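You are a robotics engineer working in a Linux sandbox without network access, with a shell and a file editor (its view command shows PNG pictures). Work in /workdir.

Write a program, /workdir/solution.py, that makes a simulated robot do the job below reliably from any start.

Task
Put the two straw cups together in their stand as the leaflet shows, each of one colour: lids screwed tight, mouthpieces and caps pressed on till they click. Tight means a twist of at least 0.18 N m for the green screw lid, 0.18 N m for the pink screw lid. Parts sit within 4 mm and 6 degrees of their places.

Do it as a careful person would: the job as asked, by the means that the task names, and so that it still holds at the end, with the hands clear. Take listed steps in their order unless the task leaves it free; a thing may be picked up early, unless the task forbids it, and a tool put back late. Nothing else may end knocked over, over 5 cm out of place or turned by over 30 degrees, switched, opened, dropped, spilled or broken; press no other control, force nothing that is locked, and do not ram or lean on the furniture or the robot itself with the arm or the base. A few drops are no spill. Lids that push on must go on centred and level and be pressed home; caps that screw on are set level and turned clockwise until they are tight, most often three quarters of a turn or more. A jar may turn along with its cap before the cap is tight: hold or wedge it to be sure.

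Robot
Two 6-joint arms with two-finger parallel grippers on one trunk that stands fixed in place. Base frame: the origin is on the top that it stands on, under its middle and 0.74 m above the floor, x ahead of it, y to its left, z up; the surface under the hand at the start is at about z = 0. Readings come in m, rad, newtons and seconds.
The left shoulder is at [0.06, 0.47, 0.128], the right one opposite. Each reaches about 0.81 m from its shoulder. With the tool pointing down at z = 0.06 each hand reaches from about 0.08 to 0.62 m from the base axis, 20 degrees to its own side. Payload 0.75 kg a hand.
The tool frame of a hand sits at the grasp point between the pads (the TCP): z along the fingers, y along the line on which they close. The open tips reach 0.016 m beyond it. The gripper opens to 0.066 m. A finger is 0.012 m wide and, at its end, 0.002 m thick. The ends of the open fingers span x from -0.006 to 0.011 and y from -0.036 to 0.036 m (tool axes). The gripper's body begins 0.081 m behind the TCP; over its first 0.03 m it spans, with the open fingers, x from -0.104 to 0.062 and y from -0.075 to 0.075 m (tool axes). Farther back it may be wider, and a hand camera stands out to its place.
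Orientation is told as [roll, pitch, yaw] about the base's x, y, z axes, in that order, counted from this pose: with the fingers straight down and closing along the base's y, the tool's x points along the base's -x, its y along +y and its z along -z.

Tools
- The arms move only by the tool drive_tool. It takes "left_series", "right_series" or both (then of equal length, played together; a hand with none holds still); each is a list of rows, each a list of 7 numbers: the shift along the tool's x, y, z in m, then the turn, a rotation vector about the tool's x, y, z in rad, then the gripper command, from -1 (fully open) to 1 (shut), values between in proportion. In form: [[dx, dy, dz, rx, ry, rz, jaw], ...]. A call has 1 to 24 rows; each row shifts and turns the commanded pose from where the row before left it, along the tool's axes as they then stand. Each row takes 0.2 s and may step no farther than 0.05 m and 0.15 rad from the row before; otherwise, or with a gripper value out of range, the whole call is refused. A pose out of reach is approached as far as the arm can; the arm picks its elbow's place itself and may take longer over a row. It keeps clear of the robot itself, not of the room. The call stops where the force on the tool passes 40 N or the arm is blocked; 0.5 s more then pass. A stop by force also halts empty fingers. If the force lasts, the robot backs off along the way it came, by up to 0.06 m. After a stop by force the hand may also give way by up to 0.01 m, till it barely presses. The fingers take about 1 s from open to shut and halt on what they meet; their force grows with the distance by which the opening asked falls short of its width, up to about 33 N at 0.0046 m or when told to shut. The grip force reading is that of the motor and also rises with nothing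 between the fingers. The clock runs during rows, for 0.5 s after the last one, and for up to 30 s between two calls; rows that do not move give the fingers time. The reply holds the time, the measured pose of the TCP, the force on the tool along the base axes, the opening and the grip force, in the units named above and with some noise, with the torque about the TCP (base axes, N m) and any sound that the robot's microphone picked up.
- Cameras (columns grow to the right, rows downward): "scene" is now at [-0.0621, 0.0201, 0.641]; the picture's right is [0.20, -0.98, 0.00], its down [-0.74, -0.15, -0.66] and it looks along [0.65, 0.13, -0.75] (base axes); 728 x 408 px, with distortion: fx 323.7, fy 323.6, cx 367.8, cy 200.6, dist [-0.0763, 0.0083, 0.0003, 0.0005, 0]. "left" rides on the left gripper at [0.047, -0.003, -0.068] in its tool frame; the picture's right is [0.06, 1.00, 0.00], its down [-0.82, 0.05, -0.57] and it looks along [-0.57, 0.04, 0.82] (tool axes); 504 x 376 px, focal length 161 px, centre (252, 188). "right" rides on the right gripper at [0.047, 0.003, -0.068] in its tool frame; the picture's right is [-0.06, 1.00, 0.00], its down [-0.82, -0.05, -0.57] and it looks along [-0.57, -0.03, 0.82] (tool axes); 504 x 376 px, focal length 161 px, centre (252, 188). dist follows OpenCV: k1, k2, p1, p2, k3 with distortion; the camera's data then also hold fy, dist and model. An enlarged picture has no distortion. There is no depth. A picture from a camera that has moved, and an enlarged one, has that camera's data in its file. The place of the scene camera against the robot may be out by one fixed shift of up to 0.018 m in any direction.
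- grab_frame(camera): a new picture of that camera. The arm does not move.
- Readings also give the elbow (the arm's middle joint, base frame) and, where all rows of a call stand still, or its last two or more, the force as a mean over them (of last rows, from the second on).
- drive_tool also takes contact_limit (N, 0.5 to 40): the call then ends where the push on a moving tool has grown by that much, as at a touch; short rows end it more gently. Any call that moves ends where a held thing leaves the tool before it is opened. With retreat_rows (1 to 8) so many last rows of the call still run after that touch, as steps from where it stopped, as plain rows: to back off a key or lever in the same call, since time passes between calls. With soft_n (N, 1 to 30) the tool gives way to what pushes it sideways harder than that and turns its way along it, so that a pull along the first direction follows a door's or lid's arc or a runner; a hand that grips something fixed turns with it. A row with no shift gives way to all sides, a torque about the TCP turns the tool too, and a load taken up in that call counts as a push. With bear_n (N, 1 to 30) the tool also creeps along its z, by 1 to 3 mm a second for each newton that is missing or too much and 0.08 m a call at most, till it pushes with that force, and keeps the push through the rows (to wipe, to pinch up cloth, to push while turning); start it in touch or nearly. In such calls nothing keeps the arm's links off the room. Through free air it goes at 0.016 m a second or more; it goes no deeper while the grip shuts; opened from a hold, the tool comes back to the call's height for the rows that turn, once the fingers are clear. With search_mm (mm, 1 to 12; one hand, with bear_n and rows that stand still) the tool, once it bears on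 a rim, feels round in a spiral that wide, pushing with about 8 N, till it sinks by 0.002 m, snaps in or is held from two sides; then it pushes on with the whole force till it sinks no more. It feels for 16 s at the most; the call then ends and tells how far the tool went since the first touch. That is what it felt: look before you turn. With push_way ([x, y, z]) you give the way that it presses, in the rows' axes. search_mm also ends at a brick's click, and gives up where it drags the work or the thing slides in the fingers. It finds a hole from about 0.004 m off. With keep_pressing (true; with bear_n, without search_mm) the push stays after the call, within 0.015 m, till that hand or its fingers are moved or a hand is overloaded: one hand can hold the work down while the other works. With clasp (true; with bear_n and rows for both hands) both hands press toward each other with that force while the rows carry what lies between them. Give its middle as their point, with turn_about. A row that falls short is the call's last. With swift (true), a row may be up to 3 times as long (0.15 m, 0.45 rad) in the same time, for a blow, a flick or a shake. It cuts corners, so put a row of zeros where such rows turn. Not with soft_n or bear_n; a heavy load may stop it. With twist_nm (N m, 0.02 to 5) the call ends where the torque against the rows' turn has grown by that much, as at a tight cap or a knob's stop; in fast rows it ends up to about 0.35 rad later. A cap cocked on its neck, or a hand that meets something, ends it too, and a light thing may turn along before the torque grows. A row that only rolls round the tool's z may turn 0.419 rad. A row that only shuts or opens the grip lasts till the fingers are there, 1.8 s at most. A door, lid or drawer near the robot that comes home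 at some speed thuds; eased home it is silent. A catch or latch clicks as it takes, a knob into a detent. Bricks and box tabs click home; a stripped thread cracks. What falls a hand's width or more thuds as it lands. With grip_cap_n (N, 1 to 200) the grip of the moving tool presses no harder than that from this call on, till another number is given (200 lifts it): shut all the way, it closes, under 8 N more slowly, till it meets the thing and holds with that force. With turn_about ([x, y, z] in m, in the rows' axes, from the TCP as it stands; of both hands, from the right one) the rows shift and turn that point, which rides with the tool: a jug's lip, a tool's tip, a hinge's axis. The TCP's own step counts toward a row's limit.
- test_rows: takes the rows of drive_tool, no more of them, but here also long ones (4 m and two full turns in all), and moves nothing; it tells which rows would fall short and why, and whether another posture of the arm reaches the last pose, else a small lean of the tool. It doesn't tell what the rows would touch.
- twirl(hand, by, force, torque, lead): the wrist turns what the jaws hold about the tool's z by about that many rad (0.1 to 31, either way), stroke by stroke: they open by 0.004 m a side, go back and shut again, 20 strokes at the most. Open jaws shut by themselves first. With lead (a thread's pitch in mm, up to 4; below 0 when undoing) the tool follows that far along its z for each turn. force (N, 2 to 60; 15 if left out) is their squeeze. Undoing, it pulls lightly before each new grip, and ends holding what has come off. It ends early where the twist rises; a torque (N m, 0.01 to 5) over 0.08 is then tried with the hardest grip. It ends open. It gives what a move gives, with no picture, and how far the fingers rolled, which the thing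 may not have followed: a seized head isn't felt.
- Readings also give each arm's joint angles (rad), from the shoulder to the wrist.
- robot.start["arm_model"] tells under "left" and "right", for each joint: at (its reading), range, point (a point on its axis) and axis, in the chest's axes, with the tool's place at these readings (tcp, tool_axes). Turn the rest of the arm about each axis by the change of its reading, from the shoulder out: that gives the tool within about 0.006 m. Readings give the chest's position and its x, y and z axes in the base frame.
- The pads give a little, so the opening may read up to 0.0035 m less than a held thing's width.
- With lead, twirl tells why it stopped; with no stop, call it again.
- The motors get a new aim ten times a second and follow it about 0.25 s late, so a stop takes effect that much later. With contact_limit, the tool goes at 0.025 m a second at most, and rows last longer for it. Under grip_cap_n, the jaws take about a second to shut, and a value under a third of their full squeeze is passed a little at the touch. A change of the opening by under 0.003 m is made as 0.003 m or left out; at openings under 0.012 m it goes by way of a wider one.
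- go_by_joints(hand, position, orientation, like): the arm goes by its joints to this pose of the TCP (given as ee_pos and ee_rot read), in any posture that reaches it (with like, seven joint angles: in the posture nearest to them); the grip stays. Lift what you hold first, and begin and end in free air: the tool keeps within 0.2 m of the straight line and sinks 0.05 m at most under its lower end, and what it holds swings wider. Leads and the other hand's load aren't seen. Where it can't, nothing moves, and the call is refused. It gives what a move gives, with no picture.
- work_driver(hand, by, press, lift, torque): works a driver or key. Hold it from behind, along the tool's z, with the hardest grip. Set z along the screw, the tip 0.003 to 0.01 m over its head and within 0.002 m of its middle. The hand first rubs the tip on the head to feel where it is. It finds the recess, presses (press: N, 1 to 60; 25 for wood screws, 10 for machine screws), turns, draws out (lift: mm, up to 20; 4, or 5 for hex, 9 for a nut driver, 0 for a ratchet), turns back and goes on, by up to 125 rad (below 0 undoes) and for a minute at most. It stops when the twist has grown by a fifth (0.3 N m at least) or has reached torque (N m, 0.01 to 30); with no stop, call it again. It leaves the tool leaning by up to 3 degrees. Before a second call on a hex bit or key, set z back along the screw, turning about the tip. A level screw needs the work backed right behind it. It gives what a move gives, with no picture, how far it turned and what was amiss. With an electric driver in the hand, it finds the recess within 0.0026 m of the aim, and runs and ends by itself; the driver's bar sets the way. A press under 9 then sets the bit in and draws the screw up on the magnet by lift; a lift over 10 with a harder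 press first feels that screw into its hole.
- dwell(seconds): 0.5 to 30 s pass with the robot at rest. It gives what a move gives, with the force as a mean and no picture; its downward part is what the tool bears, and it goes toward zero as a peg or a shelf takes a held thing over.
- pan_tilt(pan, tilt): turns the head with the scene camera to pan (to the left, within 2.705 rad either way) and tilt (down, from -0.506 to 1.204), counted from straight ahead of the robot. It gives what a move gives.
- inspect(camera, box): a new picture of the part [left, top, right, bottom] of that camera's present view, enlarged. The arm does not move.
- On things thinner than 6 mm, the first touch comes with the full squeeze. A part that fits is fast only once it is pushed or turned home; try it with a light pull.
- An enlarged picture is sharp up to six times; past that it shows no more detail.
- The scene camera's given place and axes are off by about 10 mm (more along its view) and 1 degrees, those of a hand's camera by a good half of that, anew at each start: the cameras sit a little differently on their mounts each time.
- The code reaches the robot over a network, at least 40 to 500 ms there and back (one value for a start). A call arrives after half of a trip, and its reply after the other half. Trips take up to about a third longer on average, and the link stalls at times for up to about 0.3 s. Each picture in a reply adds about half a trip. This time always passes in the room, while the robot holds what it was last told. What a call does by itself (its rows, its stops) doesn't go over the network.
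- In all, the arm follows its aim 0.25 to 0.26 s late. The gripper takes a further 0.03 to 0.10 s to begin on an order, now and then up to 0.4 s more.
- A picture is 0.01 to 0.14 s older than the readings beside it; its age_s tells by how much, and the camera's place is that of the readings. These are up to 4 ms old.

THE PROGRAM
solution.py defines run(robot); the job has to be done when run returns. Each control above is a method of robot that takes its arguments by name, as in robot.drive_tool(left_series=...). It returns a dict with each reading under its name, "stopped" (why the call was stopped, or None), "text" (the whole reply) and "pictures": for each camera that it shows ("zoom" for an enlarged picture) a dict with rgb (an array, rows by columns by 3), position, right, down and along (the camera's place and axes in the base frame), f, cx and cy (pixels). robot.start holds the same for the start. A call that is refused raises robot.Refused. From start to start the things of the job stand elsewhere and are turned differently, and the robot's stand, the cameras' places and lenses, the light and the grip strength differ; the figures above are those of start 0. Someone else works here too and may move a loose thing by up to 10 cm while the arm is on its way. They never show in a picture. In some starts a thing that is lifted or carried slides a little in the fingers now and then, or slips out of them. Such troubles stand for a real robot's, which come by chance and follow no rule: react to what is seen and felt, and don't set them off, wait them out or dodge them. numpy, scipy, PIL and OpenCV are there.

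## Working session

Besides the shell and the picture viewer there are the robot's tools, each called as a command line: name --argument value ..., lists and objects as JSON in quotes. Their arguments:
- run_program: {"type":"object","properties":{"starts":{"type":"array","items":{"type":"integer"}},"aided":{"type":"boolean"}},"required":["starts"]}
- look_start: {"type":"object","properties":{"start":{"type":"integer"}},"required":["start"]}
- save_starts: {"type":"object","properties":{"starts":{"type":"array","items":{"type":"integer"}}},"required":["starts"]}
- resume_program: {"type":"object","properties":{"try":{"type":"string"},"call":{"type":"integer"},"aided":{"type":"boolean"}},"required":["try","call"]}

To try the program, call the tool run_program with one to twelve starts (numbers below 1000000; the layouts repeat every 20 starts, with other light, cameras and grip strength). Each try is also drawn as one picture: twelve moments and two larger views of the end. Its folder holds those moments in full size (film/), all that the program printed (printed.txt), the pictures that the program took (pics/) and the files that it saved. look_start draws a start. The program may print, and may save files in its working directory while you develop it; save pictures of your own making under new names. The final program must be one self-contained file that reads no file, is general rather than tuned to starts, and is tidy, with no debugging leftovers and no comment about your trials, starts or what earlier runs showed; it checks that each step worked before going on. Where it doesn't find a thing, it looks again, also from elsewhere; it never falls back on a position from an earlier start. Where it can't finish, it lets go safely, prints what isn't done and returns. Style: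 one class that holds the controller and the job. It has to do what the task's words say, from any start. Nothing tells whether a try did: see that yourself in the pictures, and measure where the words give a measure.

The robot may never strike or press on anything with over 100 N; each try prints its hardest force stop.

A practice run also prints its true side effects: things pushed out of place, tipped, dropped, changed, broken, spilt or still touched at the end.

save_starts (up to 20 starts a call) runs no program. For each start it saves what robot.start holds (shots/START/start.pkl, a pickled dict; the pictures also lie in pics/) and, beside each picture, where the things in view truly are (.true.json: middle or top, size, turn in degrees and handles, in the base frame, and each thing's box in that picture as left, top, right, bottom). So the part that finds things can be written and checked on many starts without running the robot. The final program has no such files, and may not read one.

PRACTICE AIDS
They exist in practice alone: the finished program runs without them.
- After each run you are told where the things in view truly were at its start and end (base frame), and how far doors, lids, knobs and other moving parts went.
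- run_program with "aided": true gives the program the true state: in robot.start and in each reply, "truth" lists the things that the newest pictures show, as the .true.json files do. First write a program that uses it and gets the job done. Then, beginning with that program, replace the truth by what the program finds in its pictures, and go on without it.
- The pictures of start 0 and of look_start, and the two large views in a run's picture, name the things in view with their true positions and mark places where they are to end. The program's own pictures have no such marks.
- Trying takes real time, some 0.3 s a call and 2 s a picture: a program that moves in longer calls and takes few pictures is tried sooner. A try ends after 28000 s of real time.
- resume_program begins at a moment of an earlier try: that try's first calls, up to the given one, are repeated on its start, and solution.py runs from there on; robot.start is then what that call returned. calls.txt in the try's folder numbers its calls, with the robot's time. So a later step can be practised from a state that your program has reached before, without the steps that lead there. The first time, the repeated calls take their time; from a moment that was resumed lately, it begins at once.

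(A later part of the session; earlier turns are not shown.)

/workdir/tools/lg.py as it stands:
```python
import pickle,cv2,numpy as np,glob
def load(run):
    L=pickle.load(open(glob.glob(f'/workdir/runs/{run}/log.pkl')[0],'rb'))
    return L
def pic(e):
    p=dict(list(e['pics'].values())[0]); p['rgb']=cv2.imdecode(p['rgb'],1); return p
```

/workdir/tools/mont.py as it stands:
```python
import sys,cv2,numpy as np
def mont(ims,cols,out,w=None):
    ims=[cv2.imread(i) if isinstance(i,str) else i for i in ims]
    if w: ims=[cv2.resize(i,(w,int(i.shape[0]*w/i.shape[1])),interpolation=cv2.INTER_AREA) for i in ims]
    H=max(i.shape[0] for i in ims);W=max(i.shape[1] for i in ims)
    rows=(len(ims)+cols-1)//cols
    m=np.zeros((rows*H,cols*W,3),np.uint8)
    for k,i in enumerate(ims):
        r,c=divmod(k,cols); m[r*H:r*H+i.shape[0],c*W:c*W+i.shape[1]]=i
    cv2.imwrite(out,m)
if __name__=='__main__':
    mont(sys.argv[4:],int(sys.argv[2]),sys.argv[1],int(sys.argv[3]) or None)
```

```bash
cd /workdir; cat src/c_vision.py
```

```text
# ---------------------------------------------------------------------------- vision

COLOURS = ("green", "pink")


def camera_pose(picture):
    u, _, vt = np.linalg.svd(np.c_[picture["right"], picture["down"], picture["along"]])
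    return pose(u @ vt, picture["position"])


def colour_maps(image):
    """How green and how pink each pixel is, from 0 to 1; wood and greys are neither."""
    logs = cv2.log(image + 10)
    red, blue = logs[..., 0] - logs[..., 1], logs[..., 2] - logs[..., 1]
    magenta = 0.85 * red + 0.52 * blue
    green = np.minimum(-magenta - 0.12, 1.5 * (-red - 0.02)) / 0.16
    pink = np.minimum(magenta - 0.12, blue + 0.30) / 0.12
    return np.clip(np.dstack([green, pink]), 0, 1)


def view_of(picture, body, mount=None):
    """A picture whose camera sits at mount on body, a record with a pose."""
    image = cv2.GaussianBlur(picture["rgb"].astype(np.float32), (0, 0), 0.8)
    return Record(layers=np.dstack([np.sqrt(image + 4), colour_maps(image)]), f=picture["f"],
                  centre=np.array([picture["cx"], picture["cy"]]) - 0.5,
                  size=np.array(image.shape[1::-1]), body=body,
                  mount=pose() if mount is None else mount)


def eye_of(view):
    return view.body.pose @ view.mount


def project(view, points):
    """Pixels and depths of points."""
    local = apply(inverse(eye_of(view)), points)
    depth = local[..., 2:]
    return view.centre + view.f * local[..., :2] / np.maximum(depth, 5 * MM), depth[..., 0]


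def rays(view, pixels):
    flat = (np.asarray(pixels, float) - view.centre) / view.f
    return unit(np.concatenate([flat, np.ones_like(flat[..., :1])], -1)) @ eye_of(view)[:3, :3].T


def on_level(view, pixels, height):
    """Where the rays through the pixels meet a level plane."""
    eye, ray = eye_of(view)[:3, 3], rays(view, pixels)
    return eye + ray * ((height - eye[2]) / np.minimum(ray[..., 2:], -1e-3))


def hit_cones(cones, eye, ray):
    axis, (r0, z0, r1, z1) = cones[:, 3:6], cones[:, 6:10].T
    start = eye - cones[:, :3]
    height = np.sum(start * axis, 1)
    start = start - height[:, None] * axis
    slope = (r1 - r0) / (z1 - z0)
    radius = r0 + slope * (height - z0)
    climb = ray @ axis.T
    a = 1 - climb ** 2 * (1 + slope ** 2) + 1e-15
    b = ray @ start.T - climb * (slope * radius)
    square = b * b - a * (np.sum(start ** 2, 1) - radius ** 2)
    t = (-b - np.sqrt(np.abs(square)) * np.sign(z1 - z0)) / a
    share = (height - z0 + t * climb) / (z1 - z0)
    t[(square < 0) | (np.abs(share - 0.5) > 0.5) | (t < 0)] = np.inf
    k = t.argmin(1)
    t = t[np.arange(len(ray)), k]
    point = eye + ray * np.minimum(t, 9)[:, None] - cones[k, :3]
    outward = unit(point - np.sum(point * axis[k], 1)[:, None] * axis[k])
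    return t, outward * cones[k, 10:11] + axis[k] * cones[k, 11:12]


def hit_block(planes, eye, ray):
    rate = ray @ planes[:, :3].T + 1e-15
    t = -(planes[:, :3] @ eye + planes[:, 3]) / rate
    entry = np.where(rate < 0, t, -np.inf)
    first = entry.max(1)
    met = (first < np.where(rate > 0, t, np.inf).min(1)) & (first > 0)
    return np.where(met, first, np.inf), planes[entry.argmax(1), :3]


def cast(things, eye, ray):
    """Distance, index of the thing (-1 for none) and surface normal where each ray first hits."""
    distance, index, normal = np.full(len(ray), np.inf), np.full(len(ray), -1), np.zeros_like(ray)
    for i, item in enumerate(things):
        form, R = item.shape, item.pose[:3, :3]
        middle = apply(item.pose, form.centre) - eye
        beyond = middle @ middle - form.radius ** 2
        near = np.flatnonzero(ray @ middle > (np.sqrt(beyond) if beyond > 0 else -9))
        if not len(near):
            continue
        local = (eye - item.pose[:3, 3]) @ R, ray[near] @ R
        hits = [hit_block(b.planes, *local) for b in form.blocks]
        if len(form.cones):
            hits.append(hit_cones(form.cones, *local))
        for t, facing in hits:
            closer = t < distance[near]
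            k = near[closer]
            distance[k], index[k], normal[k] = t[closer], i, facing[closer] @ R.T
    return distance, index, normal


def spread(counts):
    """Item numbers and evenly spaced shares for so many samples of each item."""
    counts = np.asarray(counts, int)
    item = np.repeat(np.arange(len(counts)), counts)
    return item, (np.arange(len(item)) - (np.cumsum(counts) - counts)[item] + 0.5) / counts[item]


def contour(item, view, spacing):
    """Rows of point, tangent, outward direction and silhouette flag along a thing's edges."""
    form, eye = item.shape, apply(inverse(item.pose), eye_of(view)[:3, 3])
    step = max(spacing * norm(form.centre - eye) / view.f, 0.8 * MM)
    rows = []

    def creases(points, tangents, first, second):
        sight = eye - points
        front = np.sum(first * sight, 1) > 0, np.sum(second * sight, 1) > 0
        outline = front[0] != front[1]
        keep = outline | front[0] & (np.sum(first * second, 1) < 0.8)
        rows.append(np.c_[points, tangents, unit(first + second), outline][keep])

    if len(form.cones):
        k, share = spread(np.clip(2 * np.pi * form.circles[:, 9] / step, 6, 90))
        c, angle = form.circles[k], 2 * np.pi * share[:, None]
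        axis = c[:, 3:6]
        out = c[:, 6:9] * np.cos(angle) + np.cross(axis, c[:, 6:9]) * np.sin(angle)
        creases(c[:, :3] + out * c[:, 9:10] + axis * c[:, 10:11], np.cross(axis, out),
                out * c[:, 11:12] + axis * c[:, 12:13], out * c[:, 13:14] + axis * c[:, 14:15])
        k, share = spread(np.minimum(norm(form.cones[:, 8:10] - form.cones[:, 6:8]) / step + 0.5, 30))
        c = form.cones[k]
        axis, offset = c[:, 3:6], eye - c[:, :3]
        height = np.sum(offset * axis, 1)
        offset = offset - height[:, None] * axis
        cosine = (c[:, 10] * c[:, 6] + c[:, 11] * (c[:, 7] - height)) / (c[:, 10] * norm(offset) + 1e-12)
        keep, cosine = (np.abs(cosine) < 1) & (c[:, 10] > 0), np.clip(cosine, -1, 1)[:, None]
        run = c[:, 8:10] - c[:, 6:8]
        at = c[:, 6:8] + run * share[:, None]
        for side in (1, -1):
            out = unit(offset) * cosine + np.cross(axis, unit(offset)) * side * np.sqrt(1 - cosine ** 2)
            rows.append(np.c_[c[:, :3] + out * at[:, :1] + axis * at[:, 1:],
                              unit(out * run[:, :1] + axis * run[:, 1:]),
                              out * c[:, 10:11] + axis * c[:, 11:12], keep][keep])
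    for solid in form.blocks:
        k, share = spread(np.clip(norm(solid.edges[:, 3:6] - solid.edges[:, :3]) / step, 1, 60))
        e = solid.edges[k]
        creases(e[:, :3] + (e[:, 3:6] - e[:, :3]) * share[:, None], unit(e[:, 3:6] - e[:, :3]),
                e[:, 6:9], e[:, 9:12])
    rows = np.vstack(rows)
    R = item.pose[:3, :3]
    return np.c_[apply(item.pose, rows[:, :3]), rows[:, 3:6] @ R.T, rows[:, 6:9] @ R.T, rows[:, 9]]


def expected_edges(view, matched, others, spacing):
    """The points on the matched things where the picture should show an edge."""
    rows = np.vstack([np.c_[c, np.full(len(c), i)]
                      for i, c in enumerate(contour(item, view, spacing) for item in matched)])
    pixel, depth = project(view, rows[:, :3])
    inside = (depth > 0.02) & np.all((pixel > 4) & (pixel < view.size - 5), 1)
    rows, pixel = rows[inside], pixel[inside]
    everything, eye = matched + others, eye_of(view)[:3, 3]
    sight = rows[:, :3] + rows[:, 6:9] * 0.05 * MM - eye
    visible = cast(everything, eye, unit(sight))[0] > norm(sight) - 1.5 * MM
    rows, pixel = rows[visible], pixel[visible]
    across = unit(project(view, rows[:, :3] + rows[:, 3:6] * 1e-4)[0] - pixel)[:, ::-1] * (1, -1)
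    outward = project(view, rows[:, :3] + rows[:, 6:9] * 1e-4)[0] - pixel
    across *= np.where(np.sum(across * outward, 1) < 0, -1, 1)[:, None]
    beside = pixel + across * np.array([-2.2, -0.4, 0.4, 2.5])[:, None, None]
    _, index, normal = cast(everything, eye, rays(view, beside.reshape(-1, 2)))
    index, normal = index.reshape(4, -1), normal.reshape(4, -1, 3)
    palette = list(COLOURS) + ["wood", "white", "black", None]
    codes = np.array([palette.index(t.colour) for t in everything] + [len(palette)])
    owner = rows[:, 10].astype(int)
    own = codes[index] == codes[owner]
    clear = np.all(codes[index] != palette.index(None), 0)
    border = own[0] & own[1] & ~own[2] & ~own[3] & (rows[:, 9] > 0)
    alike = np.sum(normal[:-1] * normal[1:], -1) > 0.8
    shading = own.all(0) & alike[0] & alike[2] & ~alike[1]
    keep = clear & (border | shading)
    hue = np.where(border & (codes[owner] < len(COLOURS)), codes[owner], -1)
    return Record(point=rows[keep, :3], pixel=pixel[keep], across=across[keep], owner=owner[keep],
                  hue=hue[keep], border=border[keep])


def sample(layers, pixels):
    pixels = pixels.astype(np.float32)
    return cv2.remap(layers, pixels[..., 0], pixels[..., 1], cv2.INTER_LINEAR,
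                     borderMode=cv2.BORDER_REPLICATE)


def seen_edges(view, edges, reach):
    """Up to three offsets across each expected edge at which the picture has one (inf for none)."""
    if not len(edges.pixel):
        return np.zeros((0, 3))
    steps = np.arange(-reach - 3, reach + 4)
    line = edges.pixel[:, None] + edges.across[:, None] * steps[:, None]
    along = edges.across[:, None, ::-1] * (1.5, -1.5)
    strip = sum(sample(view.layers, line + k * along) for k in (-1, 0, 1)) / 3
    slope = norm(strip[:, 3:-1, :3] - strip[:, 1:-3, :3])
    tint = strip[np.arange(len(strip)), :, 3 + np.maximum(edges.hue, 0)]
    drop = (tint[:, :-4] - tint[:, 4:])[:, 1:-1]
    before, here, after = slope[:, :-2], slope[:, 1:-1], slope[:, 2:]
    coloured = edges.hue[:, None] >= 0
    peak = (here >= before) & (here > after) & np.where(coloured, drop > 0.3, here > 0.3)
    strength = np.where(peak, np.where(coloured, drop * here, here), 0)
    offset = steps[3:-3] + (before - after) / (2 * (before - 2 * here + after) - 1e-9)
    best = np.argsort(-strength, 1)[:, :3]
    strength = np.take_along_axis(strength, best, 1)
    return np.where(strength > 0.3 * strength[:, :1], np.take_along_axis(offset, best, 1), np.inf)


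def edge_rates(view, edges, matched, bodies):
    """How far each edge moves across itself, in pixels, as the bodies shift and turn."""
    eye = eye_of(view)
    local = apply(inverse(eye), edges.point)
    slant = -np.sum(edges.across * local[:, :2], 1) / local[:, 2]
    push = np.c_[edges.across, slant] @ eye[:3, :3].T * (view.f / local[:, 2:])
    columns = [np.zeros((len(push), 0))]
    for body in bodies:
        rides = np.array([item is body or item.carrier is body for item in matched], float)
        sign = rides[edges.owner] - (view.body is body)
        columns.append(np.c_[push, np.cross(edges.point - body.pose[:3, 3], push)] * sign[:, None])
    return np.hstack(columns), norm(push)


def nearest(offsets, expected):
    return offsets[np.arange(len(offsets)), np.abs(offsets - expected[:, None]).argmin(1)]


def stiffness(shift, turn):
    """Information matrix for a pose known to so many mm and degrees along the base axes."""
    return np.diag(1 / np.r_[np.broadcast_to(shift, 3) * MM, np.broadcast_to(turn, 3) * DEG] ** 2)


def fit(sights, free, reaches=(10, 5, 3), spacing=7, ground=None):
    """Moves the free bodies till the matched things' edges lie on those of the pictures.

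    sights lists (view, matched things, other things); free lists (body, prior information).
    ground(body) may give (point, gap) pairs at which a body rests on something. Each matched
    thing gets a match record that tells how much of its outline and its inner edges was found.
    Returns the covariance of the free poses.
    """
    bodies, size = [body for body, _ in free], 6 * len(free)
    prior, total = np.zeros((size, size)), np.zeros(size)
    for i, (_, information) in enumerate(free):
        prior[6 * i:6 * i + 6, 6 * i:6 * i + 6] = information
    things = list({id(t): t for _, matched, others in sights for t in matched + others}.values())
    for reach in reaches:
        parts = []
        for view, matched, others in sights:
            edges = expected_edges(view, matched, others, spacing)
            rates, scale = edge_rates(view, edges, matched, bodies)
            crowd = np.maximum(np.bincount(edges.owner, minlength=1)[edges.owner] / 40, 1)
            parts.append((rates, seen_edges(view, edges, reach), np.hypot(0.4, scale * 0.1 * MM),
                          np.where(edges.hue >= 0, 1, 0.5) / crowd, edges.border,
                          np.array([id(t) for t in matched])[edges.owner]))
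        rates, offsets, noise, trust, border, owner = (np.concatenate(p) for p in zip(*parts))
        base, pull = prior.copy(), -prior @ total
        for i, body in enumerate(bodies if ground else []):
            for point, gap in ground(body):
                row = np.zeros(size)
                row[6 * i:6 * i + 6] = np.r_[EZ, np.cross(point - body.pose[:3, 3], EZ)] / (0.2 * MM)
                base += np.outer(row, row)
                pull -= row * gap / (0.2 * MM)
        step = np.zeros(size)
        for width in np.geomspace(reach / 2, max(reach / 6, 1), 6):
            target = np.clip(nearest(offsets, rates @ step), -1e3, 1e3)
            miss = (target - rates @ step) / np.maximum(width, 2 * noise)
            weighted = rates.T * (trust / (1 + miss ** 2) ** 2 / np.maximum(noise, width / 3) ** 2)
            information = base + weighted @ rates
            step = np.linalg.solve(information, pull + weighted @ target)
        total += step
        moves = {id(body): nudged(body.pose, *step[6 * i:6 * i + 6].reshape(2, 3)) @ inverse(body.pose)
                 for i, body in enumerate(bodies)}
        for body in bodies:
            body.pose = moves[id(body)] @ body.pose
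        for item in things:
            if id(item.carrier) in moves:
                item.pose = moves[id(item.carrier)] @ item.pose
    found = np.abs(nearest(offsets, rates @ step) - rates @ step) < 3.2 * noise
    for item in (t for _, matched, _ in sights for t in matched):
        outer, inner = (owner == id(item)) & border, (owner == id(item)) & ~border
        item.match = Record(outline=found[outer].sum() / max(outer.sum(), 1), outer=outer.sum(),
                            detail=found[inner].sum() / max(inner.sum(), 1), inner=inner.sum(),
                            share=found[outer | inner].sum() / max((outer | inner).sum(), 1),
                            count=found[outer | inner].sum())
    return np.linalg.inv(information)


def best_shift(view, matched, others, reach):
    """The shift in pixels that best lays the things' coloured outlines on the picture's."""
    edges = expected_edges(view, matched, others, 6)
    keep = np.flatnonzero(edges.hue >= 0)
    keep = keep[::1 + len(keep) // 300]
    if not len(keep):
        return np.zeros(2)
    steps = np.linspace(-reach, reach, 31)
    shifts = np.stack(np.meshgrid(steps, steps), -1).reshape(-1, 2)
    score = -0.08 * len(keep) * norm(shifts / reach) ** 2
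    for hue in np.unique(edges.hue[keep]):
        k = keep[edges.hue[keep] == hue]
        tint = cv2.GaussianBlur(view.layers[..., 3 + hue], (0, 0), reach / 18)
        for side in (1, -1):
            spots = edges.pixel[k] - side * edges.across[k] * reach / 14
            score += side * sample(tint, spots[:, None] + shifts).sum(0)
    return shifts[score.argmax()]
```

```bash
cd /workdir; cat exp/base.py; cat tools/dev.py; cat tools/dims.json
```

```text
import pickle, time, numpy as np, cv2
from scipy.spatial.transform import Rotation as Rot
def Rz(a): c,s=np.cos(a),np.sin(a); return np.array([[c,-s,0],[s,c,0],[0,0,1.]])
def Ry(a): c,s=np.cos(a),np.sin(a); return np.array([[c,0,s],[0,1,0],[-s,0,c]])
def Rx(a): c,s=np.cos(a),np.sin(a); return np.array([[1,0,0],[0,c,-s],[0,s,c]])
SH={'left':np.array([.0598,.47,.128]),'right':np.array([.0598,-.47,.128])}
L1,L2,L3,A0=.30587,.3,.1997,.196
def pose(R,p):
    T=np.eye(4);T[:3,:3]=R;T[:3,3]=p;return T
def fk(h,q):
    R3=Rz(q[0])@Ry(q[1]+q[2]); R=R3@Rz(q[3])@Ry(q[4])@Rz(q[5])
    return pose(R,SH[h]+Rz(q[0])@Ry(q[1]+A0)[:,2]*L1+R3[:,2]*L2+R[:,2]*L3)
def ik(h,T):
    w=T[:3,3]-T[:3,2]*L3-SH[h]; q1=np.arctan2(w[1],w[0]); r=np.hypot(w[0],w[1]); d=np.linalg.norm(w)
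    c=(d*d-L1*L1-L2*L2)/(2*L1*L2)
    if abs(c)>1: return None
    e=np.arccos(c); a=np.arctan2(r,w[2])-np.arctan2(L2*np.sin(e),L1+L2*c)
    q2=a-A0;q3=e+A0
    M=(Rz(q1)@Ry(q2+q3)).T@T[:3,:3]
    return np.array([q1,q2,q3,np.arctan2(M[1,2],M[0,2]),np.arccos(np.clip(M[2,2],-1,1)),np.arctan2(M[2,1],-M[2,0])])
def read(r,h): return pose(Rot.from_euler('xyz',r[h+'_ee_rot']).as_matrix()@np.diag([-1,1,-1.]),r[h+'_ee_pos'])
def ok(q): return q is not None and -1.7<q[1]<1.15 and .45<q[2]<2.9 and abs(q[3])<2.6 and .3<q[4]<2.1 and abs(q[5])<2.95
class B:
    def __init__(s,robot):
        s.r=robot; s.last=robot.start; s.cmd={h:read(s.last,h) for h in SH}; s.jaw={h:-1 for h in SH}; s.log=[]
        s.scene=robot.start['pictures']['scene']
    def call(s,name,tag=None,**k):
        r=getattr(s.r,name)(**k)
        if 'left_ee_pos' in r: s.last=r
        e={a:b for a,b in r.items() if a!='pictures'}
        e['pics']={c:{**p,'rgb':cv2.imencode('.png',p['rgb'])[1]} for c,p in r['pictures'].items()}
        e.update(call=name,tag=tag,args=k,cmd={h:s.cmd[h].copy() for h in SH},last={a:b for a,b in s.last.items() if a not in('pictures','truth','text')})
        s.log.append(e); return r
    def save(s): pickle.dump(s.log,open('log.pkl','wb'))
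    def path(s,h,Ts,tag=None,**k):
        for i in range(0,len(Ts),24):
            rows=[]
            for T in Ts[i:i+24]:
                D=np.linalg.inv(s.cmd[h])@T; s.cmd[h]=T
                rows.append([*map(float,D[:3,3]),*map(float,Rot.from_matrix(D[:3,:3]).as_rotvec()),s.jaw[h]])
            r=s.call('drive_tool',tag,**{h+'_series':rows},**k)
            if r['stopped']: print('STOP',r['stopped']); s.cmd[h]=read(r,h); break
        return r
    def goq(s,h,q,tag=None,speed=1):
        q0=ik(h,s.cmd[h]); n=1
        while True:
            Ts=[fk(h,q0+(q-q0)*t) for t in np.linspace(0,1,n+1)]
            Ds=[np.linalg.inv(a)@b for a,b in zip(Ts,Ts[1:])]
            if all(np.linalg.norm(D[:3,3])<.048*speed and Rot.from_matrix(D[:3,:3]).magnitude()<.145*speed for D in Ds) and abs(q-q0).max()/n<.25: break
            n+=1
        return s.path(h,Ts[1:]+[Ts[-1]]*2,tag)
    def go(s,h,T,tag=None,speed=1): return s.goq(h,ik(h,T),tag,speed)
    def zoom(s,p,half,tag=None):
        c=s.scene; d=np.array(p)-c['position']; z=d@c['along']; x,y=d@c['right']/z,d@c['down']/z
        r2=x*x+y*y; k=1+c['dist'][0]*r2+c['dist'][1]*r2*r2
        u,v=c['cx']+c['f']*x*k,c['cy']+c['f']*y*k; w=max(c['f']*half/z,33)
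        box=[int(max(u-w,0)),int(max(v-w,0)),int(min(u+w,728)),int(min(v+w,408))]
        if box[2]-box[0]<10 or box[3]-box[1]<10: return
        return s.call('inspect',tag,camera='scene',box=box)
DOWN=np.diag([-1,1,-1.])
import sys,glob,pickle,time,os
os.environ.setdefault('OPENBLAS_NUM_THREADS','1')
sys.path[:0]=['/workdir/tools','/workdir/exp']
from lg import load,pic
from mont import mont
for f in sorted(glob.glob('/workdir/src/[a-d]_*.py')): exec(compile(open(f).read(),f,'exec'))
np.set_printoptions(precision=2,suppress=True,linewidth=170)
def overlay(view,matched,others=[],scale=2,spacing=5):
    im=(view.layers[...,2::-1]**2-4).clip(0,255); im=(255*(im/255)**.75).astype(np.uint8)
    im=cv2.resize(im,None,fx=scale,fy=scale,interpolation=cv2.INTER_CUBIC)
    e=expected_edges(view,matched,others,spacing)
    for p,b in zip(e.pixel,e.border):
        cv2.circle(im,tuple(np.round(((p+.5)*scale-.5)*16).astype(int)),16,(0,255,255) if b else (255,255,0),-1,cv2.LINE_AA,4)
    return im
{"c_r0": 24.620833215986842, "c_r1": 26.41428924005747, "c_z1": 1.75165183833021, "c_z2": 71.267304827578, "c_z3": 71.91026215547024, "c_z4": 71.98084446025528, "c_rn": 26.06628667012608, "c_ri": 23.63827632625263, "c_r3": 29.83489239157112, "r_ri": 26.668808428256494, "r_ro": 32.51062215847196, "r_h": 5.935229411398762, "h_r": 3.457203845689341, "h_z0": 2.9820475365689143, "h_x1": 47.493062350481296, "h_z1": 2.8797453494848235, "h_x2": 53.183169947921826, "h_z2": 0.19428424168520664, "h_x3": 55.76932714723751, "h_z3": -7.083924587616314, "h_x4": 56.808208974061735, "h_z4": -25.86183962472193, "h_x5": 46.70896891443183, "h_z5": -37.50015443894451, "s_r": 3.446794989329493, "s_r1": 22.924596873959374, "s_z1": 77.01844468717904, "s_z2": 79.57665937539934, "s_z3": 81.69307056997378, "s_rd": 25.165597779020626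, "s_rs": 4.947260739997957, "s_rt": 4.61204939504557, "s_zt": 113.01953216095497, "s_ri": 2.724140404704945, "l_r": 29.819827094240523, "l_z": 18.787976959374113, "l_rb": 18.90049486303625, "l_h": 26.76453830400573, "l_ri": 6.528482023604539, "l_zi": 16.341127874588093, "m_r": 8.415831593313564, "m_z1": 17.807995310965488, "m_r2": 4.822155805164528, "m_z2": 24.127130759766846, "m_r3": 4.117866245535001, "m_ri": 6.365745270278061, "m_rt": 2.5954095144648615, "m_r1": 8.545420791820916, "d_r": 21.954249079187218, "d_r1": 22.270784539487376, "d_z1": 40.070005261991305, "d_r2": 19.88783985855197, "d_z2": 49.53149143785815, "d_r3": 13.182357375486168, "d_ri": 20.626999903340618, "k_ri": 28.210203761390982, "k_ro": 33.94561281887567, "k_rc": 30.17664800688759, "k_zc": 17.97012842431322, "k_y": 68.0779638196852, "p_z": 19.03823401462306, "p_z0": 11.332964206032857, "p_x": 45.423877010838176, "p_y": 114.05651792347568, "a_x": 78.0663991557526, "a_y": 285.3671517068768, "a_r": 30.983248036911156, "a_z": 55.07617452630946, "a_r1": 24.52210197511564, "a_z1": 58.02220413613993, "b_x": 85.12362189875687, "b_y": 175.19740511598263, "b_r": 16.875524935166972, "b_ri": 5.530195512045408, "n_x": -100.18163707666089, "n_y": 65.06824641944, "n_r": 3.877411953993735, "n_z": 16.326810595139094, "o_x": 135.2677621586975, "o_y": 358.96203219404765}
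```

```bash
cd /workdir; cat tools/dims.py; cat tools/calib.py; cat tools/kin.py tools/kin2.py; cat tools/lg.py tools/mont.py tools/plot.py
```

```text
import calib
from calib import *
import base, json
D=dict(c_r0=24.5,c_r1=26.5,c_z1=2.5,c_z2=64,c_z3=72,c_z4=74,c_rn=25.5,c_ri=23.3,c_r3=30,
 r_ri=26.5,r_ro=32.5,r_h=6,h_r=3.3,h_z0=3,h_x1=47,h_z1=3,h_x2=51,h_z2=1,h_x3=56.5,h_z3=-12,h_x4=56.5,h_z4=-24,h_x5=49,h_z5=-38,
 s_r=3.5,s_r1=22.5,s_z1=78,s_z2=81,s_z3=83,s_rd=25,s_rs=5,s_rt=4.3,s_zt=112,s_ri=2.5,
 l_r=30,l_z=19,l_rb=19.5,l_h=27,l_ri=6.5,l_zi=16,
 m_r=8.5,m_z1=18,m_r2=5,m_z2=24,m_r3=4.3,m_ri=5.2,m_rt=2.5,m_r1=8.5,
 d_r=22.5,d_r1=22,d_z1=42,d_r2=19,d_z2=51,d_r3=13,d_ri=20.5,
 k_ri=28,k_ro=34,k_rc=30,k_zc=17,k_y=70,p_z=19,p_z0=11,p_x=44,p_y=115,
 a_x=78,a_y=285,a_r=31,a_z=56,a_r1=24,a_z1=60,b_x=81,b_y=171,b_r=16,b_ri=5.5,n_x=-100,n_y=65,n_r=4,n_z=17,o_x=135,o_y=360)
if os.path.exists('dims.json'): D.update(json.load(open('dims.json')))
def build(kind,D,s=1):
    d=Record(**D)
    if kind=='cup': return shape(lathe([(0,0),(d.c_r0,0),(d.c_r1,d.c_z1),(30,d.c_z2),(d.c_r3,d.c_z3),(d.c_rn,d.c_z4),(d.c_rn,92),(d.c_ri,92),(d.c_ri,3),(0,3)]))
    if kind=='handle ring':
        so=[lathe([(d.r_ri,0),(d.r_ro,0),(d.r_ro,d.r_h),(d.r_ri,d.r_h)])]
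        for side in(1,-1):
            path=np.array([(side*x,0,z) for x,z in[(31,d.h_z0),(d.h_x1,d.h_z1),(d.h_x2,d.h_z2),(d.h_x3,d.h_z3),(d.h_x4,d.h_z4),(d.h_x5,d.h_z5)]])
            so+=[rod(a,b+unit(b-a)*.8,d.h_r) for a,b in zip(path,path[1:])]
        return shape(*so)
    if kind=='valve straw': return shape(lathe([(2.5,0),(d.s_r,0),(d.s_r,d.s_z1),(d.s_r1,d.s_z1),(d.s_r1,d.s_z2),(d.s_rd,d.s_z2),(d.s_rd,d.s_z3),(d.s_rs,d.s_z3),(d.s_rs,d.s_zt),(d.s_rt,114),(d.s_ri,114)]))
    if kind=='screw lid': return shape(lathe([(27,0),(d.l_r,0),(d.l_r,d.l_z),(d.l_rb,d.l_z),(d.l_rb,d.l_h),(d.l_ri,d.l_h),(d.l_ri,d.l_zi),(27,d.l_zi)]))
    if kind=='mouthpiece': return shape(lathe([(d.m_ri,0),(d.m_r,0),(d.m_r1,d.m_z1),(d.m_r2,d.m_z2),(d.m_r3,38),(d.m_rt,38),(d.m_rt,14),(d.m_ri,14)]))
    if kind=='dust cap': return shape(lathe([(d.d_ri,0),(d.d_r,0),(d.d_r1,d.d_z1),(d.d_r2,d.d_z2),(d.d_r3,56),(0,56),(0,54),(d.d_ri,42)]))
    if kind=='socket': return shape(lathe([(d.k_ri,d.p_z-19),(d.k_ro,d.p_z-19),(d.k_ro,20),(d.k_rc,20),(d.k_ri,d.k_zc)],pose(p=(0,s*(d.k_y-70)*MM,0))))
    if kind=='plate': return shape(box((-d.p_x,d.p_x),(-d.p_y,d.p_y),(d.p_z0,d.p_z)))
    if kind=='board': return shape(box((-d.o_x,d.o_x),(-d.o_y,d.o_y),(0,9)))
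    if kind=='rpost': return shape(lathe([(0,9),(d.a_r,9),(d.a_r,d.a_z),(d.a_r1,d.a_z),(d.a_r1,d.a_z1),(0,d.a_z1)],pose(p=((d.a_x-78)*MM,s*(d.a_y-285)*MM,0))))
    if kind=='spost': return shape(lathe([(d.b_ri,9),(d.b_r,9),(d.b_r,87),(d.b_ri,87)],pose(p=((d.b_x-78)*MM,s*(d.b_y-175)*MM,0))))
    if kind=='pin': return shape(lathe([(0,9),(d.n_r,9),(d.n_r,d.n_z),(0,d.n_z)],pose(p=((d.n_x+95)*MM,s*(d.n_y-55)*MM,0))))
PRE={'cup':'c','handle ring':'rh','valve straw':'s','screw lid':'l','mouthpiece':'m','dust cap':'d','socket':'kp','plate':'p','board':'o','rpost':'a','spost':'b','pin':'n'}
def assign(S):
    for o in S.F+S.P:
        if not hasattr(o,'kind'): o.kind=o.name
        if not hasattr(o,'s'): o.s=1 if o.pose[1,3]>=S.B.pose[1,3] or o.carrier is None else -1
        o.shape=build(o.kind,D,o.s)
def fingers(tool,gap): return [thing('f',FINGERS[i],tool.pose@pose(p=(0,s*gap/2,0)),None,tool) for i,s in enumerate((1,-1))]
def hands(S):
    S.H=[]
    for e in S.L:
        if isinstance(e['tag'],tuple) and e['tag'][0]=='cal':
            h=e['tag'][1]; p=pic(e); T=base.read(e['last'],h); tool=Record(pose=T.copy()); v=view_of(p,tool,inverse(T)@camera_pose(p))
            A=S.F+S.P; fg=fingers(tool,.066)
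            s=best_shift(v,A,fg,36); c=project(v,S.B.pose[:3,3])[0].clip(80,300); M=pose(p=eye_of(v)[:3,3]); 
            tool.pose=M@pose(swing(rays(v,c+s),rays(v,c)))@inverse(M)@tool.pose; fg=fingers(tool,.066)
            C=fit([(v,A,fg)],[(tool,stiffness(20,4))],(16,12,8,5,3),9)
            q=sum(o.match.count for o in A)/max(sum(o.match.outer+o.match.inner for o in A),1)
            S.H.append(Record(v=v,tool=tool,T=T,h=h,e=e,q=q,C=C,cam=camera_pose(p)))
    print('hand match',np.sort([h.q for h in S.H])[::4])
def solve(SS,reach):
    keys=list(D); n=len(keys); Hd=np.eye(n)/1.5**2; gd=np.zeros(n); back=[]; rs=[]
    pert={}
    for S in SS:
        assign(S); A=S.F+S.P; HH=[h for h in getattr(S,'H',[]) if h.q>.55]
        bodies=[S.cam]+S.P+[h.tool for h in HH]; m=6*len(bodies); H=np.zeros((n+m,n+m)); g=np.zeros(n+m)
        for i,b in enumerate(bodies):
            sl=slice(n+6*i,n+6*i+6); H[sl,sl]+=stiffness(10,3)
            if hasattr(b,'t'):
                c=apply(b.pose,b.shape.centre); J=np.c_[np.eye(3),np.cross(c-b.pose[:3,3],np.eye(3))]/.3e-3
                H[sl,sl]+=J.T@J; g[sl]+=J.T@(b.t['centre']-c)/.3e-3
                if b.t['tilt']==0:
                    K=stiffness(1e3,(.05,.05,1e3)); H[sl,sl]+=K; g[sl]+=K@np.r_[0,0,0,np.cross(b.pose[:3,2],EZ)]
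        for v,oth in [(v,[]) for v in S.tiles+S.fixed+list(S.Z.values())]+[(h.v,fingers(h.tool,.066)) for h in HH]:
            e=expected_edges(v,A,oth,7); r=nearest(seen_edges(v,e,reach if v.f>300 else 3),np.zeros(len(e.pixel))).clip(-99,99)
            J,sc=edge_rates(v,e,A,bodies); push=-edge_rates(v,e,A,[v.body])[0][:,:3]; Jd=np.zeros((len(r),n))
            for i in np.unique(e.owner):
                o=A[i]; k=np.flatnonzero(e.owner==i); c0=contour(o,v,7)[:,:3]; ix=norm(e.point[k,None]-c0).argmin(1)
                for j,key in enumerate(keys):
                    if key[0] in PRE[o.kind]:
                        if (o.kind,o.s,key) not in pert: pert[o.kind,o.s,key]=build(o.kind,{**D,key:D[key]+1e-4},o.s)
                        c1=contour(thing('',pert[o.kind,o.s,key],o.pose),v,7)[:,:3]
                        if len(c1)==len(c0): Jd[k,j]=np.sum(((c1-c0)[ix]/1e-4).clip(-.02,.02)*push[k],1)
            J=np.c_[Jd,J]; w=1/(1+(r/max(reach/3 if v.f>300 else .7,.7))**2)**2/.7**2
            H+=(J.T*w)@J; g+=(J.T*w)@r; rs.append(r)
        X=np.linalg.solve(H[n:,n:],np.c_[H[n:,:n],g[n:]]); Hd+=H[:n,:n]-H[:n,n:]@X[:,:n]; gd+=g[:n]-H[:n,n:]@X[:,n]; back.append((bodies,X))
    dd=np.linalg.solve(Hd,gd)
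    for k,x in zip(keys,dd): D[k]+=x
    for bodies,X in back:
        for b,x in zip(bodies,(X[:,n]-X[:,:n]@dd).reshape(-1,6)): b.pose=nudged(b.pose,x[:3],x[3:])
    r=np.concatenate(rs); print(reach,np.median(abs(r)),(abs(r)<1).mean(),abs(dd).max(),flush=True)
if __name__=='__main__':
    for k in SHAPES: SHAPES[k]=build(k,D)
    calib.SOCKET=build('socket',D)
    SS=[setup(f'005_start{i}') for i in(9,2,5,12)]
    for reach in(14,12,10,8,6,4,4,3): solve(SS,reach)
    for S in SS: assign(S); hands(S)
    for reach in(3,3): solve(SS,reach)
    json.dump(D,open('dims.json','w')); print({k:round(float(v),1) for k,v in D.items()})
    pickle.dump([dict(cam=S.cam.pose,H=[dict(true=eye_of(h.v),cam=h.cam,T=h.T,h=h.h,q=h.q,C=h.C,last=h.e['last'],cmd=h.e['cmd'][h.h],i=[k for k,e in enumerate(S.L) if e is h.e][0]) for h in S.H]) for S in SS],open('hands.pkl','wb'))
    S=SS[3];assign(S);A=S.F+S.P
    ims=[crop(S.Z[o.name],o,[p for p in A if p is not o]) for o in S.P if o.name not in('pink screw lid','green mouthpiece','pink cup','pink dust cap')]
    ims+=[crop(S.fixed[i],S.F[j],[p for p in A if p is not S.F[j]]) for i,j in((1,6),(2,3),(3,4),(5,9))]
    mont(ims,4,'/workdir/pics/a.png')
from dev import *
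def fixtures(B):
    F=[thing('board',BOARD,B.pose.copy(),'wood',B),thing('plate',PLATE,B.pose.copy(),'white',B)]
    for s,c in((1,'green'),(-1,'pink')):
        F+=[thing('socket',SOCKET,B.pose@pose(p=(0,s*.07,.019)),c,B),thing('rpost',RING_POST,B.pose@pose(p=(.078,s*.285,0)),'wood',B),
            thing('spost',STRAW_POST,B.pose@pose(p=(.078,s*.175,0)),'wood',B),thing('pin',PIN,B.pose@pose(p=(-.095,s*.055,0)),'wood',B)]
    return F
def from_truth(t,az=None):
    col,kind=t['name'].split(' ',1); S=SHAPES[kind]
    R=rot(EZ*az)@rot((EX if kind=='handle ring' else EY)*t['tilt']*DEG)
    o=thing(t['name'],S,pose(R,np.array(t['centre'])-R@S.centre),col); o.kind=kind; o.t=t; return o
def setup(run):
    L=load(run); full=[e for e in L if e['tag']=='full'][0]; truth={t['name']:t for t in full['truth'] if t['name'].split()[0] in COLOURS}
    c=np.array(truth['pink screw lid']['centre'])+[.085,.29,0]; c[2]=0
    B=Record(pose=pose(p=c)); F=fixtures(B); cam=Record(pose=camera_pose(pic(full)))
    tiles=[view_of(pic(e),cam) for e in L if e['tag']=='tile']; fixed=[view_of(pic(e),cam) for e in L if e['tag']=='fixed']
    up=[from_truth(t,t['yaw']*DEG) for t in truth.values() if t['tilt']==0]
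    c0=cam.pose.copy()
    v=tiles[2]; s=best_shift(v,F+up,[],40); cam.pose=nudged(cam.pose,turn=rotvec(swing(rays(v,v.size/2+s),rays(v,v.size/2))))
    M=[F[0]]+[f for f in F if f.name=='socket']+up
    fit([(v,M,[f for f in F if not any(f is m for m in M)]) for v in tiles],[(cam,stiffness(15,1.5))],(24,14,8,4,3))
    print(run,'cam',difference(cam.pose,c0)/np.repeat([MM,DEG],3))
    Z={e['tag']:view_of(pic(e),cam) for e in L if e['tag'] in truth}
    P=list(up)
    for n,t in truth.items():
        if t['tilt']==0: continue
        best=None
        for az in np.arange(0,360,10)*DEG:
            o=from_truth(t,az); e=expected_edges(Z[n],[o],F,8); r=np.minimum(abs(seen_edges(Z[n],e,12)).min(1),12).mean()
            if best is None or r<best[0]: best=(r,o)
        P.append(best[1])
    for o in P:
        if o.t['tilt']: fit([(Z[o.name],[o],F+[p for p in P if p is not o])],[(o,stiffness(2,5))],(12,6,4))
    return Record(L=L,F=F,P=P,Z=Z,tiles=tiles,fixed=fixed,cam=cam,B=B)
def crop(v,o,others,s=2):
    im=overlay(v,[o],others,s); p=project(v,apply(o.pose,o.shape.points))[0]*s
    a=np.maximum(p.min(0)-14,0).astype(int); b=(p.max(0)+14).astype(int); im=im[a[1]:b[1],a[0]:b[0]]
    k=440/max(im.shape[:2]); return cv2.resize(im,None,fx=k,fy=k,interpolation=cv2.INTER_AREA)
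if __name__=='__main__':
    S=setup('005_start9'); A=S.F+S.P
    ims=[crop(S.Z[o.name],o,[p for p in A if p is not o]) for o in S.P if o.name not in('pink screw lid','green mouthpiece','green dust cap','green valve straw')]
    ims+=[crop(S.fixed[i],S.F[j],[p for p in A if p is not S.F[j]]) for i,j in((1,6),(2,3),(3,4),(5,9))]
    mont(ims,4,'/workdir/pics/a.png')
from dev import *
import base
from scipy.optimize import least_squares
SS=pickle.load(open('hands.pkl','rb'))
U=np.repeat([MM,DEG],3)
def frames(h,q):
    R1=base.Rz(q[0]); s=base.SH[h]; e=s+R1@base.Ry(q[1]+base.A0)[:,2]*base.L1; R3=R1@base.Ry(q[1]+q[2]); w=e+R3[:,2]*.3
    R4=R3@base.Rz(q[3]); R6=R4@base.Ry(q[4])@base.Rz(q[5])
    return np.array([EZ,R1[:,1],R1[:,1],R3[:,2],R4[:,1],R6[:,2]]),np.array([s,s,e,w,w,w]),pose(R6,w+R6[:,2]*base.L3)
def jac(h,q):
    ax,pt,T=frames(h,q); return np.c_[np.cross(ax,T[:3,3]-pt),ax].T
def grav(h,q):
    ax,pt,T=frames(h,q); t=np.zeros(6)
    for m,c,n in((.79,pt[1]*.32+pt[2]*.68,2),(.74,pt[2]*.37+pt[3]*.63,3),(.72,apply(T,[-.006,0,-.1]),6)):
        t[:n]+=np.sum(np.cross(c-pt,[0,0,-9.81*m])*ax,1)[:n]
    return t
if __name__=='__main__':
  for k,S in enumerate(SS):
    for h in('left','right'):
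        H=[x for x in S['H'] if x['h']==h]
        Ms=[inverse(x['T'])@x['cam'] for x in H]; d=np.array([difference(m,Ms[0]) for m in Ms]); M=nudged(Ms[0],*d.mean(0).reshape(2,3))
        print(k,h,'mount',M[:3,3]/MM,rotvec(M)/DEG,'sd',d.std(0)/U)
        for x in H:
            x['q0']=base.ik(h,x['cam']@inverse(M)); x['q1']=base.ik(h,x['true']@inverse(M)); x['g']=grav(h,x['q0'])
            if k==0 and h=='left': print(x['q0'],(x['q1']-x['q0'])/DEG,x['g'][1:5],difference(x['true']@inverse(M),x['cam']@inverse(M))[:3]/MM,(np.sqrt(np.diag(x['C']))/U)[[0,3]])
        def res(p,mode):
            out=[]
            for x in H:
                q=x['q0']+p[:6]*DEG
                if mode>=1: q=q+p[15:21]*DEG*x['g']
                if mode>=2: q=q+p[21:27]*DEG*np.tanh(x['g']/.02)
                if mode>=3: q=q+p[27:33]*DEG*np.sin(x['q0'])+p[33:39]*DEG*np.cos(x['q0'])
                T=pose(p=p[6:9]*MM)@base.fk(h,q)@nudged(M,p[9:12]*MM,p[12:15]*DEG)
                out.append(difference(T@inverse(M),x['true']@inverse(M))/U*[1,1,1,3,3,3])
            return np.r_[np.ravel(out),p/np.r_[[2]*6,[2]*3,[4]*3,[.5]*3,[1]*24]*.5]
        for mode in range(4):
            r=least_squares(res,np.zeros(39),args=(mode,),max_nfev=5,diff_step=1e-3,loss='soft_l1'); print('  mode',mode,r.fun[:-39].reshape(-1,6).std(0)/[1,1,1,3,3,3], r.x[:27].round(1) if mode==2 else '')
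from kin import *
data=[]
for k,S in enumerate(SS):
    for h in('left','right'):
        H=[x for x in S['H'] if x['h']==h]
        Ms=[inverse(x['T'])@x['cam'] for x in H]; d=np.array([difference(m,Ms[0]) for m in Ms]); M=nudged(Ms[0],*d.mean(0).reshape(2,3))
        rows=[]
        for x in H:
            T=x['cam']@inverse(M); q=base.ik(h,T); y=difference(x['true']@inverse(M),T)/U; J=jac(h,q)*DEG/U[:,None]; g=grav(h,q); ax,pt,_=frames(h,q); R=T[:3,:3]
            lag=base.ik(h,x['cmd'])-q
            def turn(a,p): return np.r_[np.cross(a,T[:3,3]-p),a]*DEG/U
            def sh(a): return np.r_[a,0,0,0]
            F=dict(off=J*2,base=np.array([sh(a)*1 for a in np.eye(3)]).T,mount=np.array([sh(a)*4 for a in R.T]+[turn(a,x['cam'][:3,3])*.6 for a in R.T]).T,
              wristbend=np.array([turn(a,pt[5])*2 for a in R.T[:2]]).T,
              tilt=np.array([turn(a,pt[0])*.5 for a in(EX,EY)]).T,comp=J*g*[0,.2,.3,2,2,2],play=J*np.tanh(g/.03)*[0,0,0,1,1,1]*.5,dirn=J*np.tanh(lag/.002)*.3,gain=J*q*1,
              sincos=np.c_[J*np.sin(q),J*np.cos(q)]*1,sin2=np.c_[J*np.sin(2*q),J*np.cos(2*q)]*.5,sin3=np.c_[J*np.sin(3*q),J*np.cos(3*q)]*.3,
              links=np.array([sh(unit(pt[2]-pt[1]))*2,sh(ax[3])*2,sh(ax[1])*2,sh(ax[4])*2]).T,
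              skew=np.array([turn(unit(pt[2]-pt[1]),pt[2]),turn(np.cross(ax[0],ax[1]),pt[0]),turn(np.cross(ax[2],ax[3]),pt[2]),turn(np.cross(ax[3],ax[4]),pt[3]),turn(np.cross(ax[4],ax[5]),pt[3])]).T*1)
            rows.append((y,F,q))
        data.append(rows)
W=np.array([1,1,1,4,4,4])/.4
def test(keys,show=False):
    out=[]
    for rows in data:
        A=np.vstack([np.hstack([F[k] for k in keys])*W[:,None] for y,F,q in rows]); y=np.concatenate([y*W for y,F,q in rows])
        p=np.linalg.solve(A.T@A+np.eye(A.shape[1]),A.T@y); r=(y-A@p).reshape(-1,6)/W; out.append(r)
        if show:
            i=0
            for k in keys:
                n=rows[0][1][k].shape[1]; print(k,p[i:i+n].round(1),end=' '); i+=n
            print()
    return np.sqrt((np.vstack(out)**2).mean(0))
if __name__=='__main__':
  keys=['off','mount']; print(test(keys))
  for it in range(5):
    c=sorted((norm(test(keys+[k])*W),k) for k in data[0][0][1] if k not in keys); print([(k,round(float(v),1)) for v,k in c[:5]]); keys.append(c[0][1]); print(keys,test(keys))
  test(keys[:5],True)
import pickle,cv2,numpy as np,glob
def load(run):
    L=pickle.load(open(glob.glob(f'/workdir/runs/{run}/log.pkl')[0],'rb'))
    return L
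def pic(e):
    p=dict(list(e['pics'].values())[0]); p['rgb']=cv2.imdecode(p['rgb'],1); return p
import sys,cv2,numpy as np
def mont(ims,cols,out,w=None):
    ims=[cv2.imread(i) if isinstance(i,str) else i for i in ims]
    if w: ims=[cv2.resize(i,(w,int(i.shape[0]*w/i.shape[1])),interpolation=cv2.INTER_AREA) for i in ims]
    H=max(i.shape[0] for i in ims);W=max(i.shape[1] for i in ims)
    rows=(len(ims)+cols-1)//cols
    m=np.zeros((rows*H,cols*W,3),np.uint8)
    for k,i in enumerate(ims):
        r,c=divmod(k,cols); m[r*H:r*H+i.shape[0],c*W:c*W+i.shape[1]]=i
    cv2.imwrite(out,m)
if __name__=='__main__':
    mont(sys.argv[4:],int(sys.argv[2]),sys.argv[1],int(sys.argv[3]) or None)
import cv2,numpy as np
def plot(ys,w=900,h=180,title=''):
    im=np.full((h,w,3),255,np.uint8); lo=min(np.min(y) for y in ys); hi=max(np.max(y) for y in ys)
    for y,c in zip(ys,[(0,0,0),(0,0,255),(255,0,0),(0,160,0)]):
        p=np.c_[np.linspace(5,w-5,len(y)),h-5-(np.array(y)-lo)/(hi-lo+1e-9)*(h-10)]; cv2.polylines(im,[(p*16).astype(np.int32)],False,c,1,cv2.LINE_AA,4)
    cv2.putText(im,f'{title} {lo:.1f}..{hi:.1f}',(5,14),0,.45,(0,0,0)); im[-1]=0; return im
```

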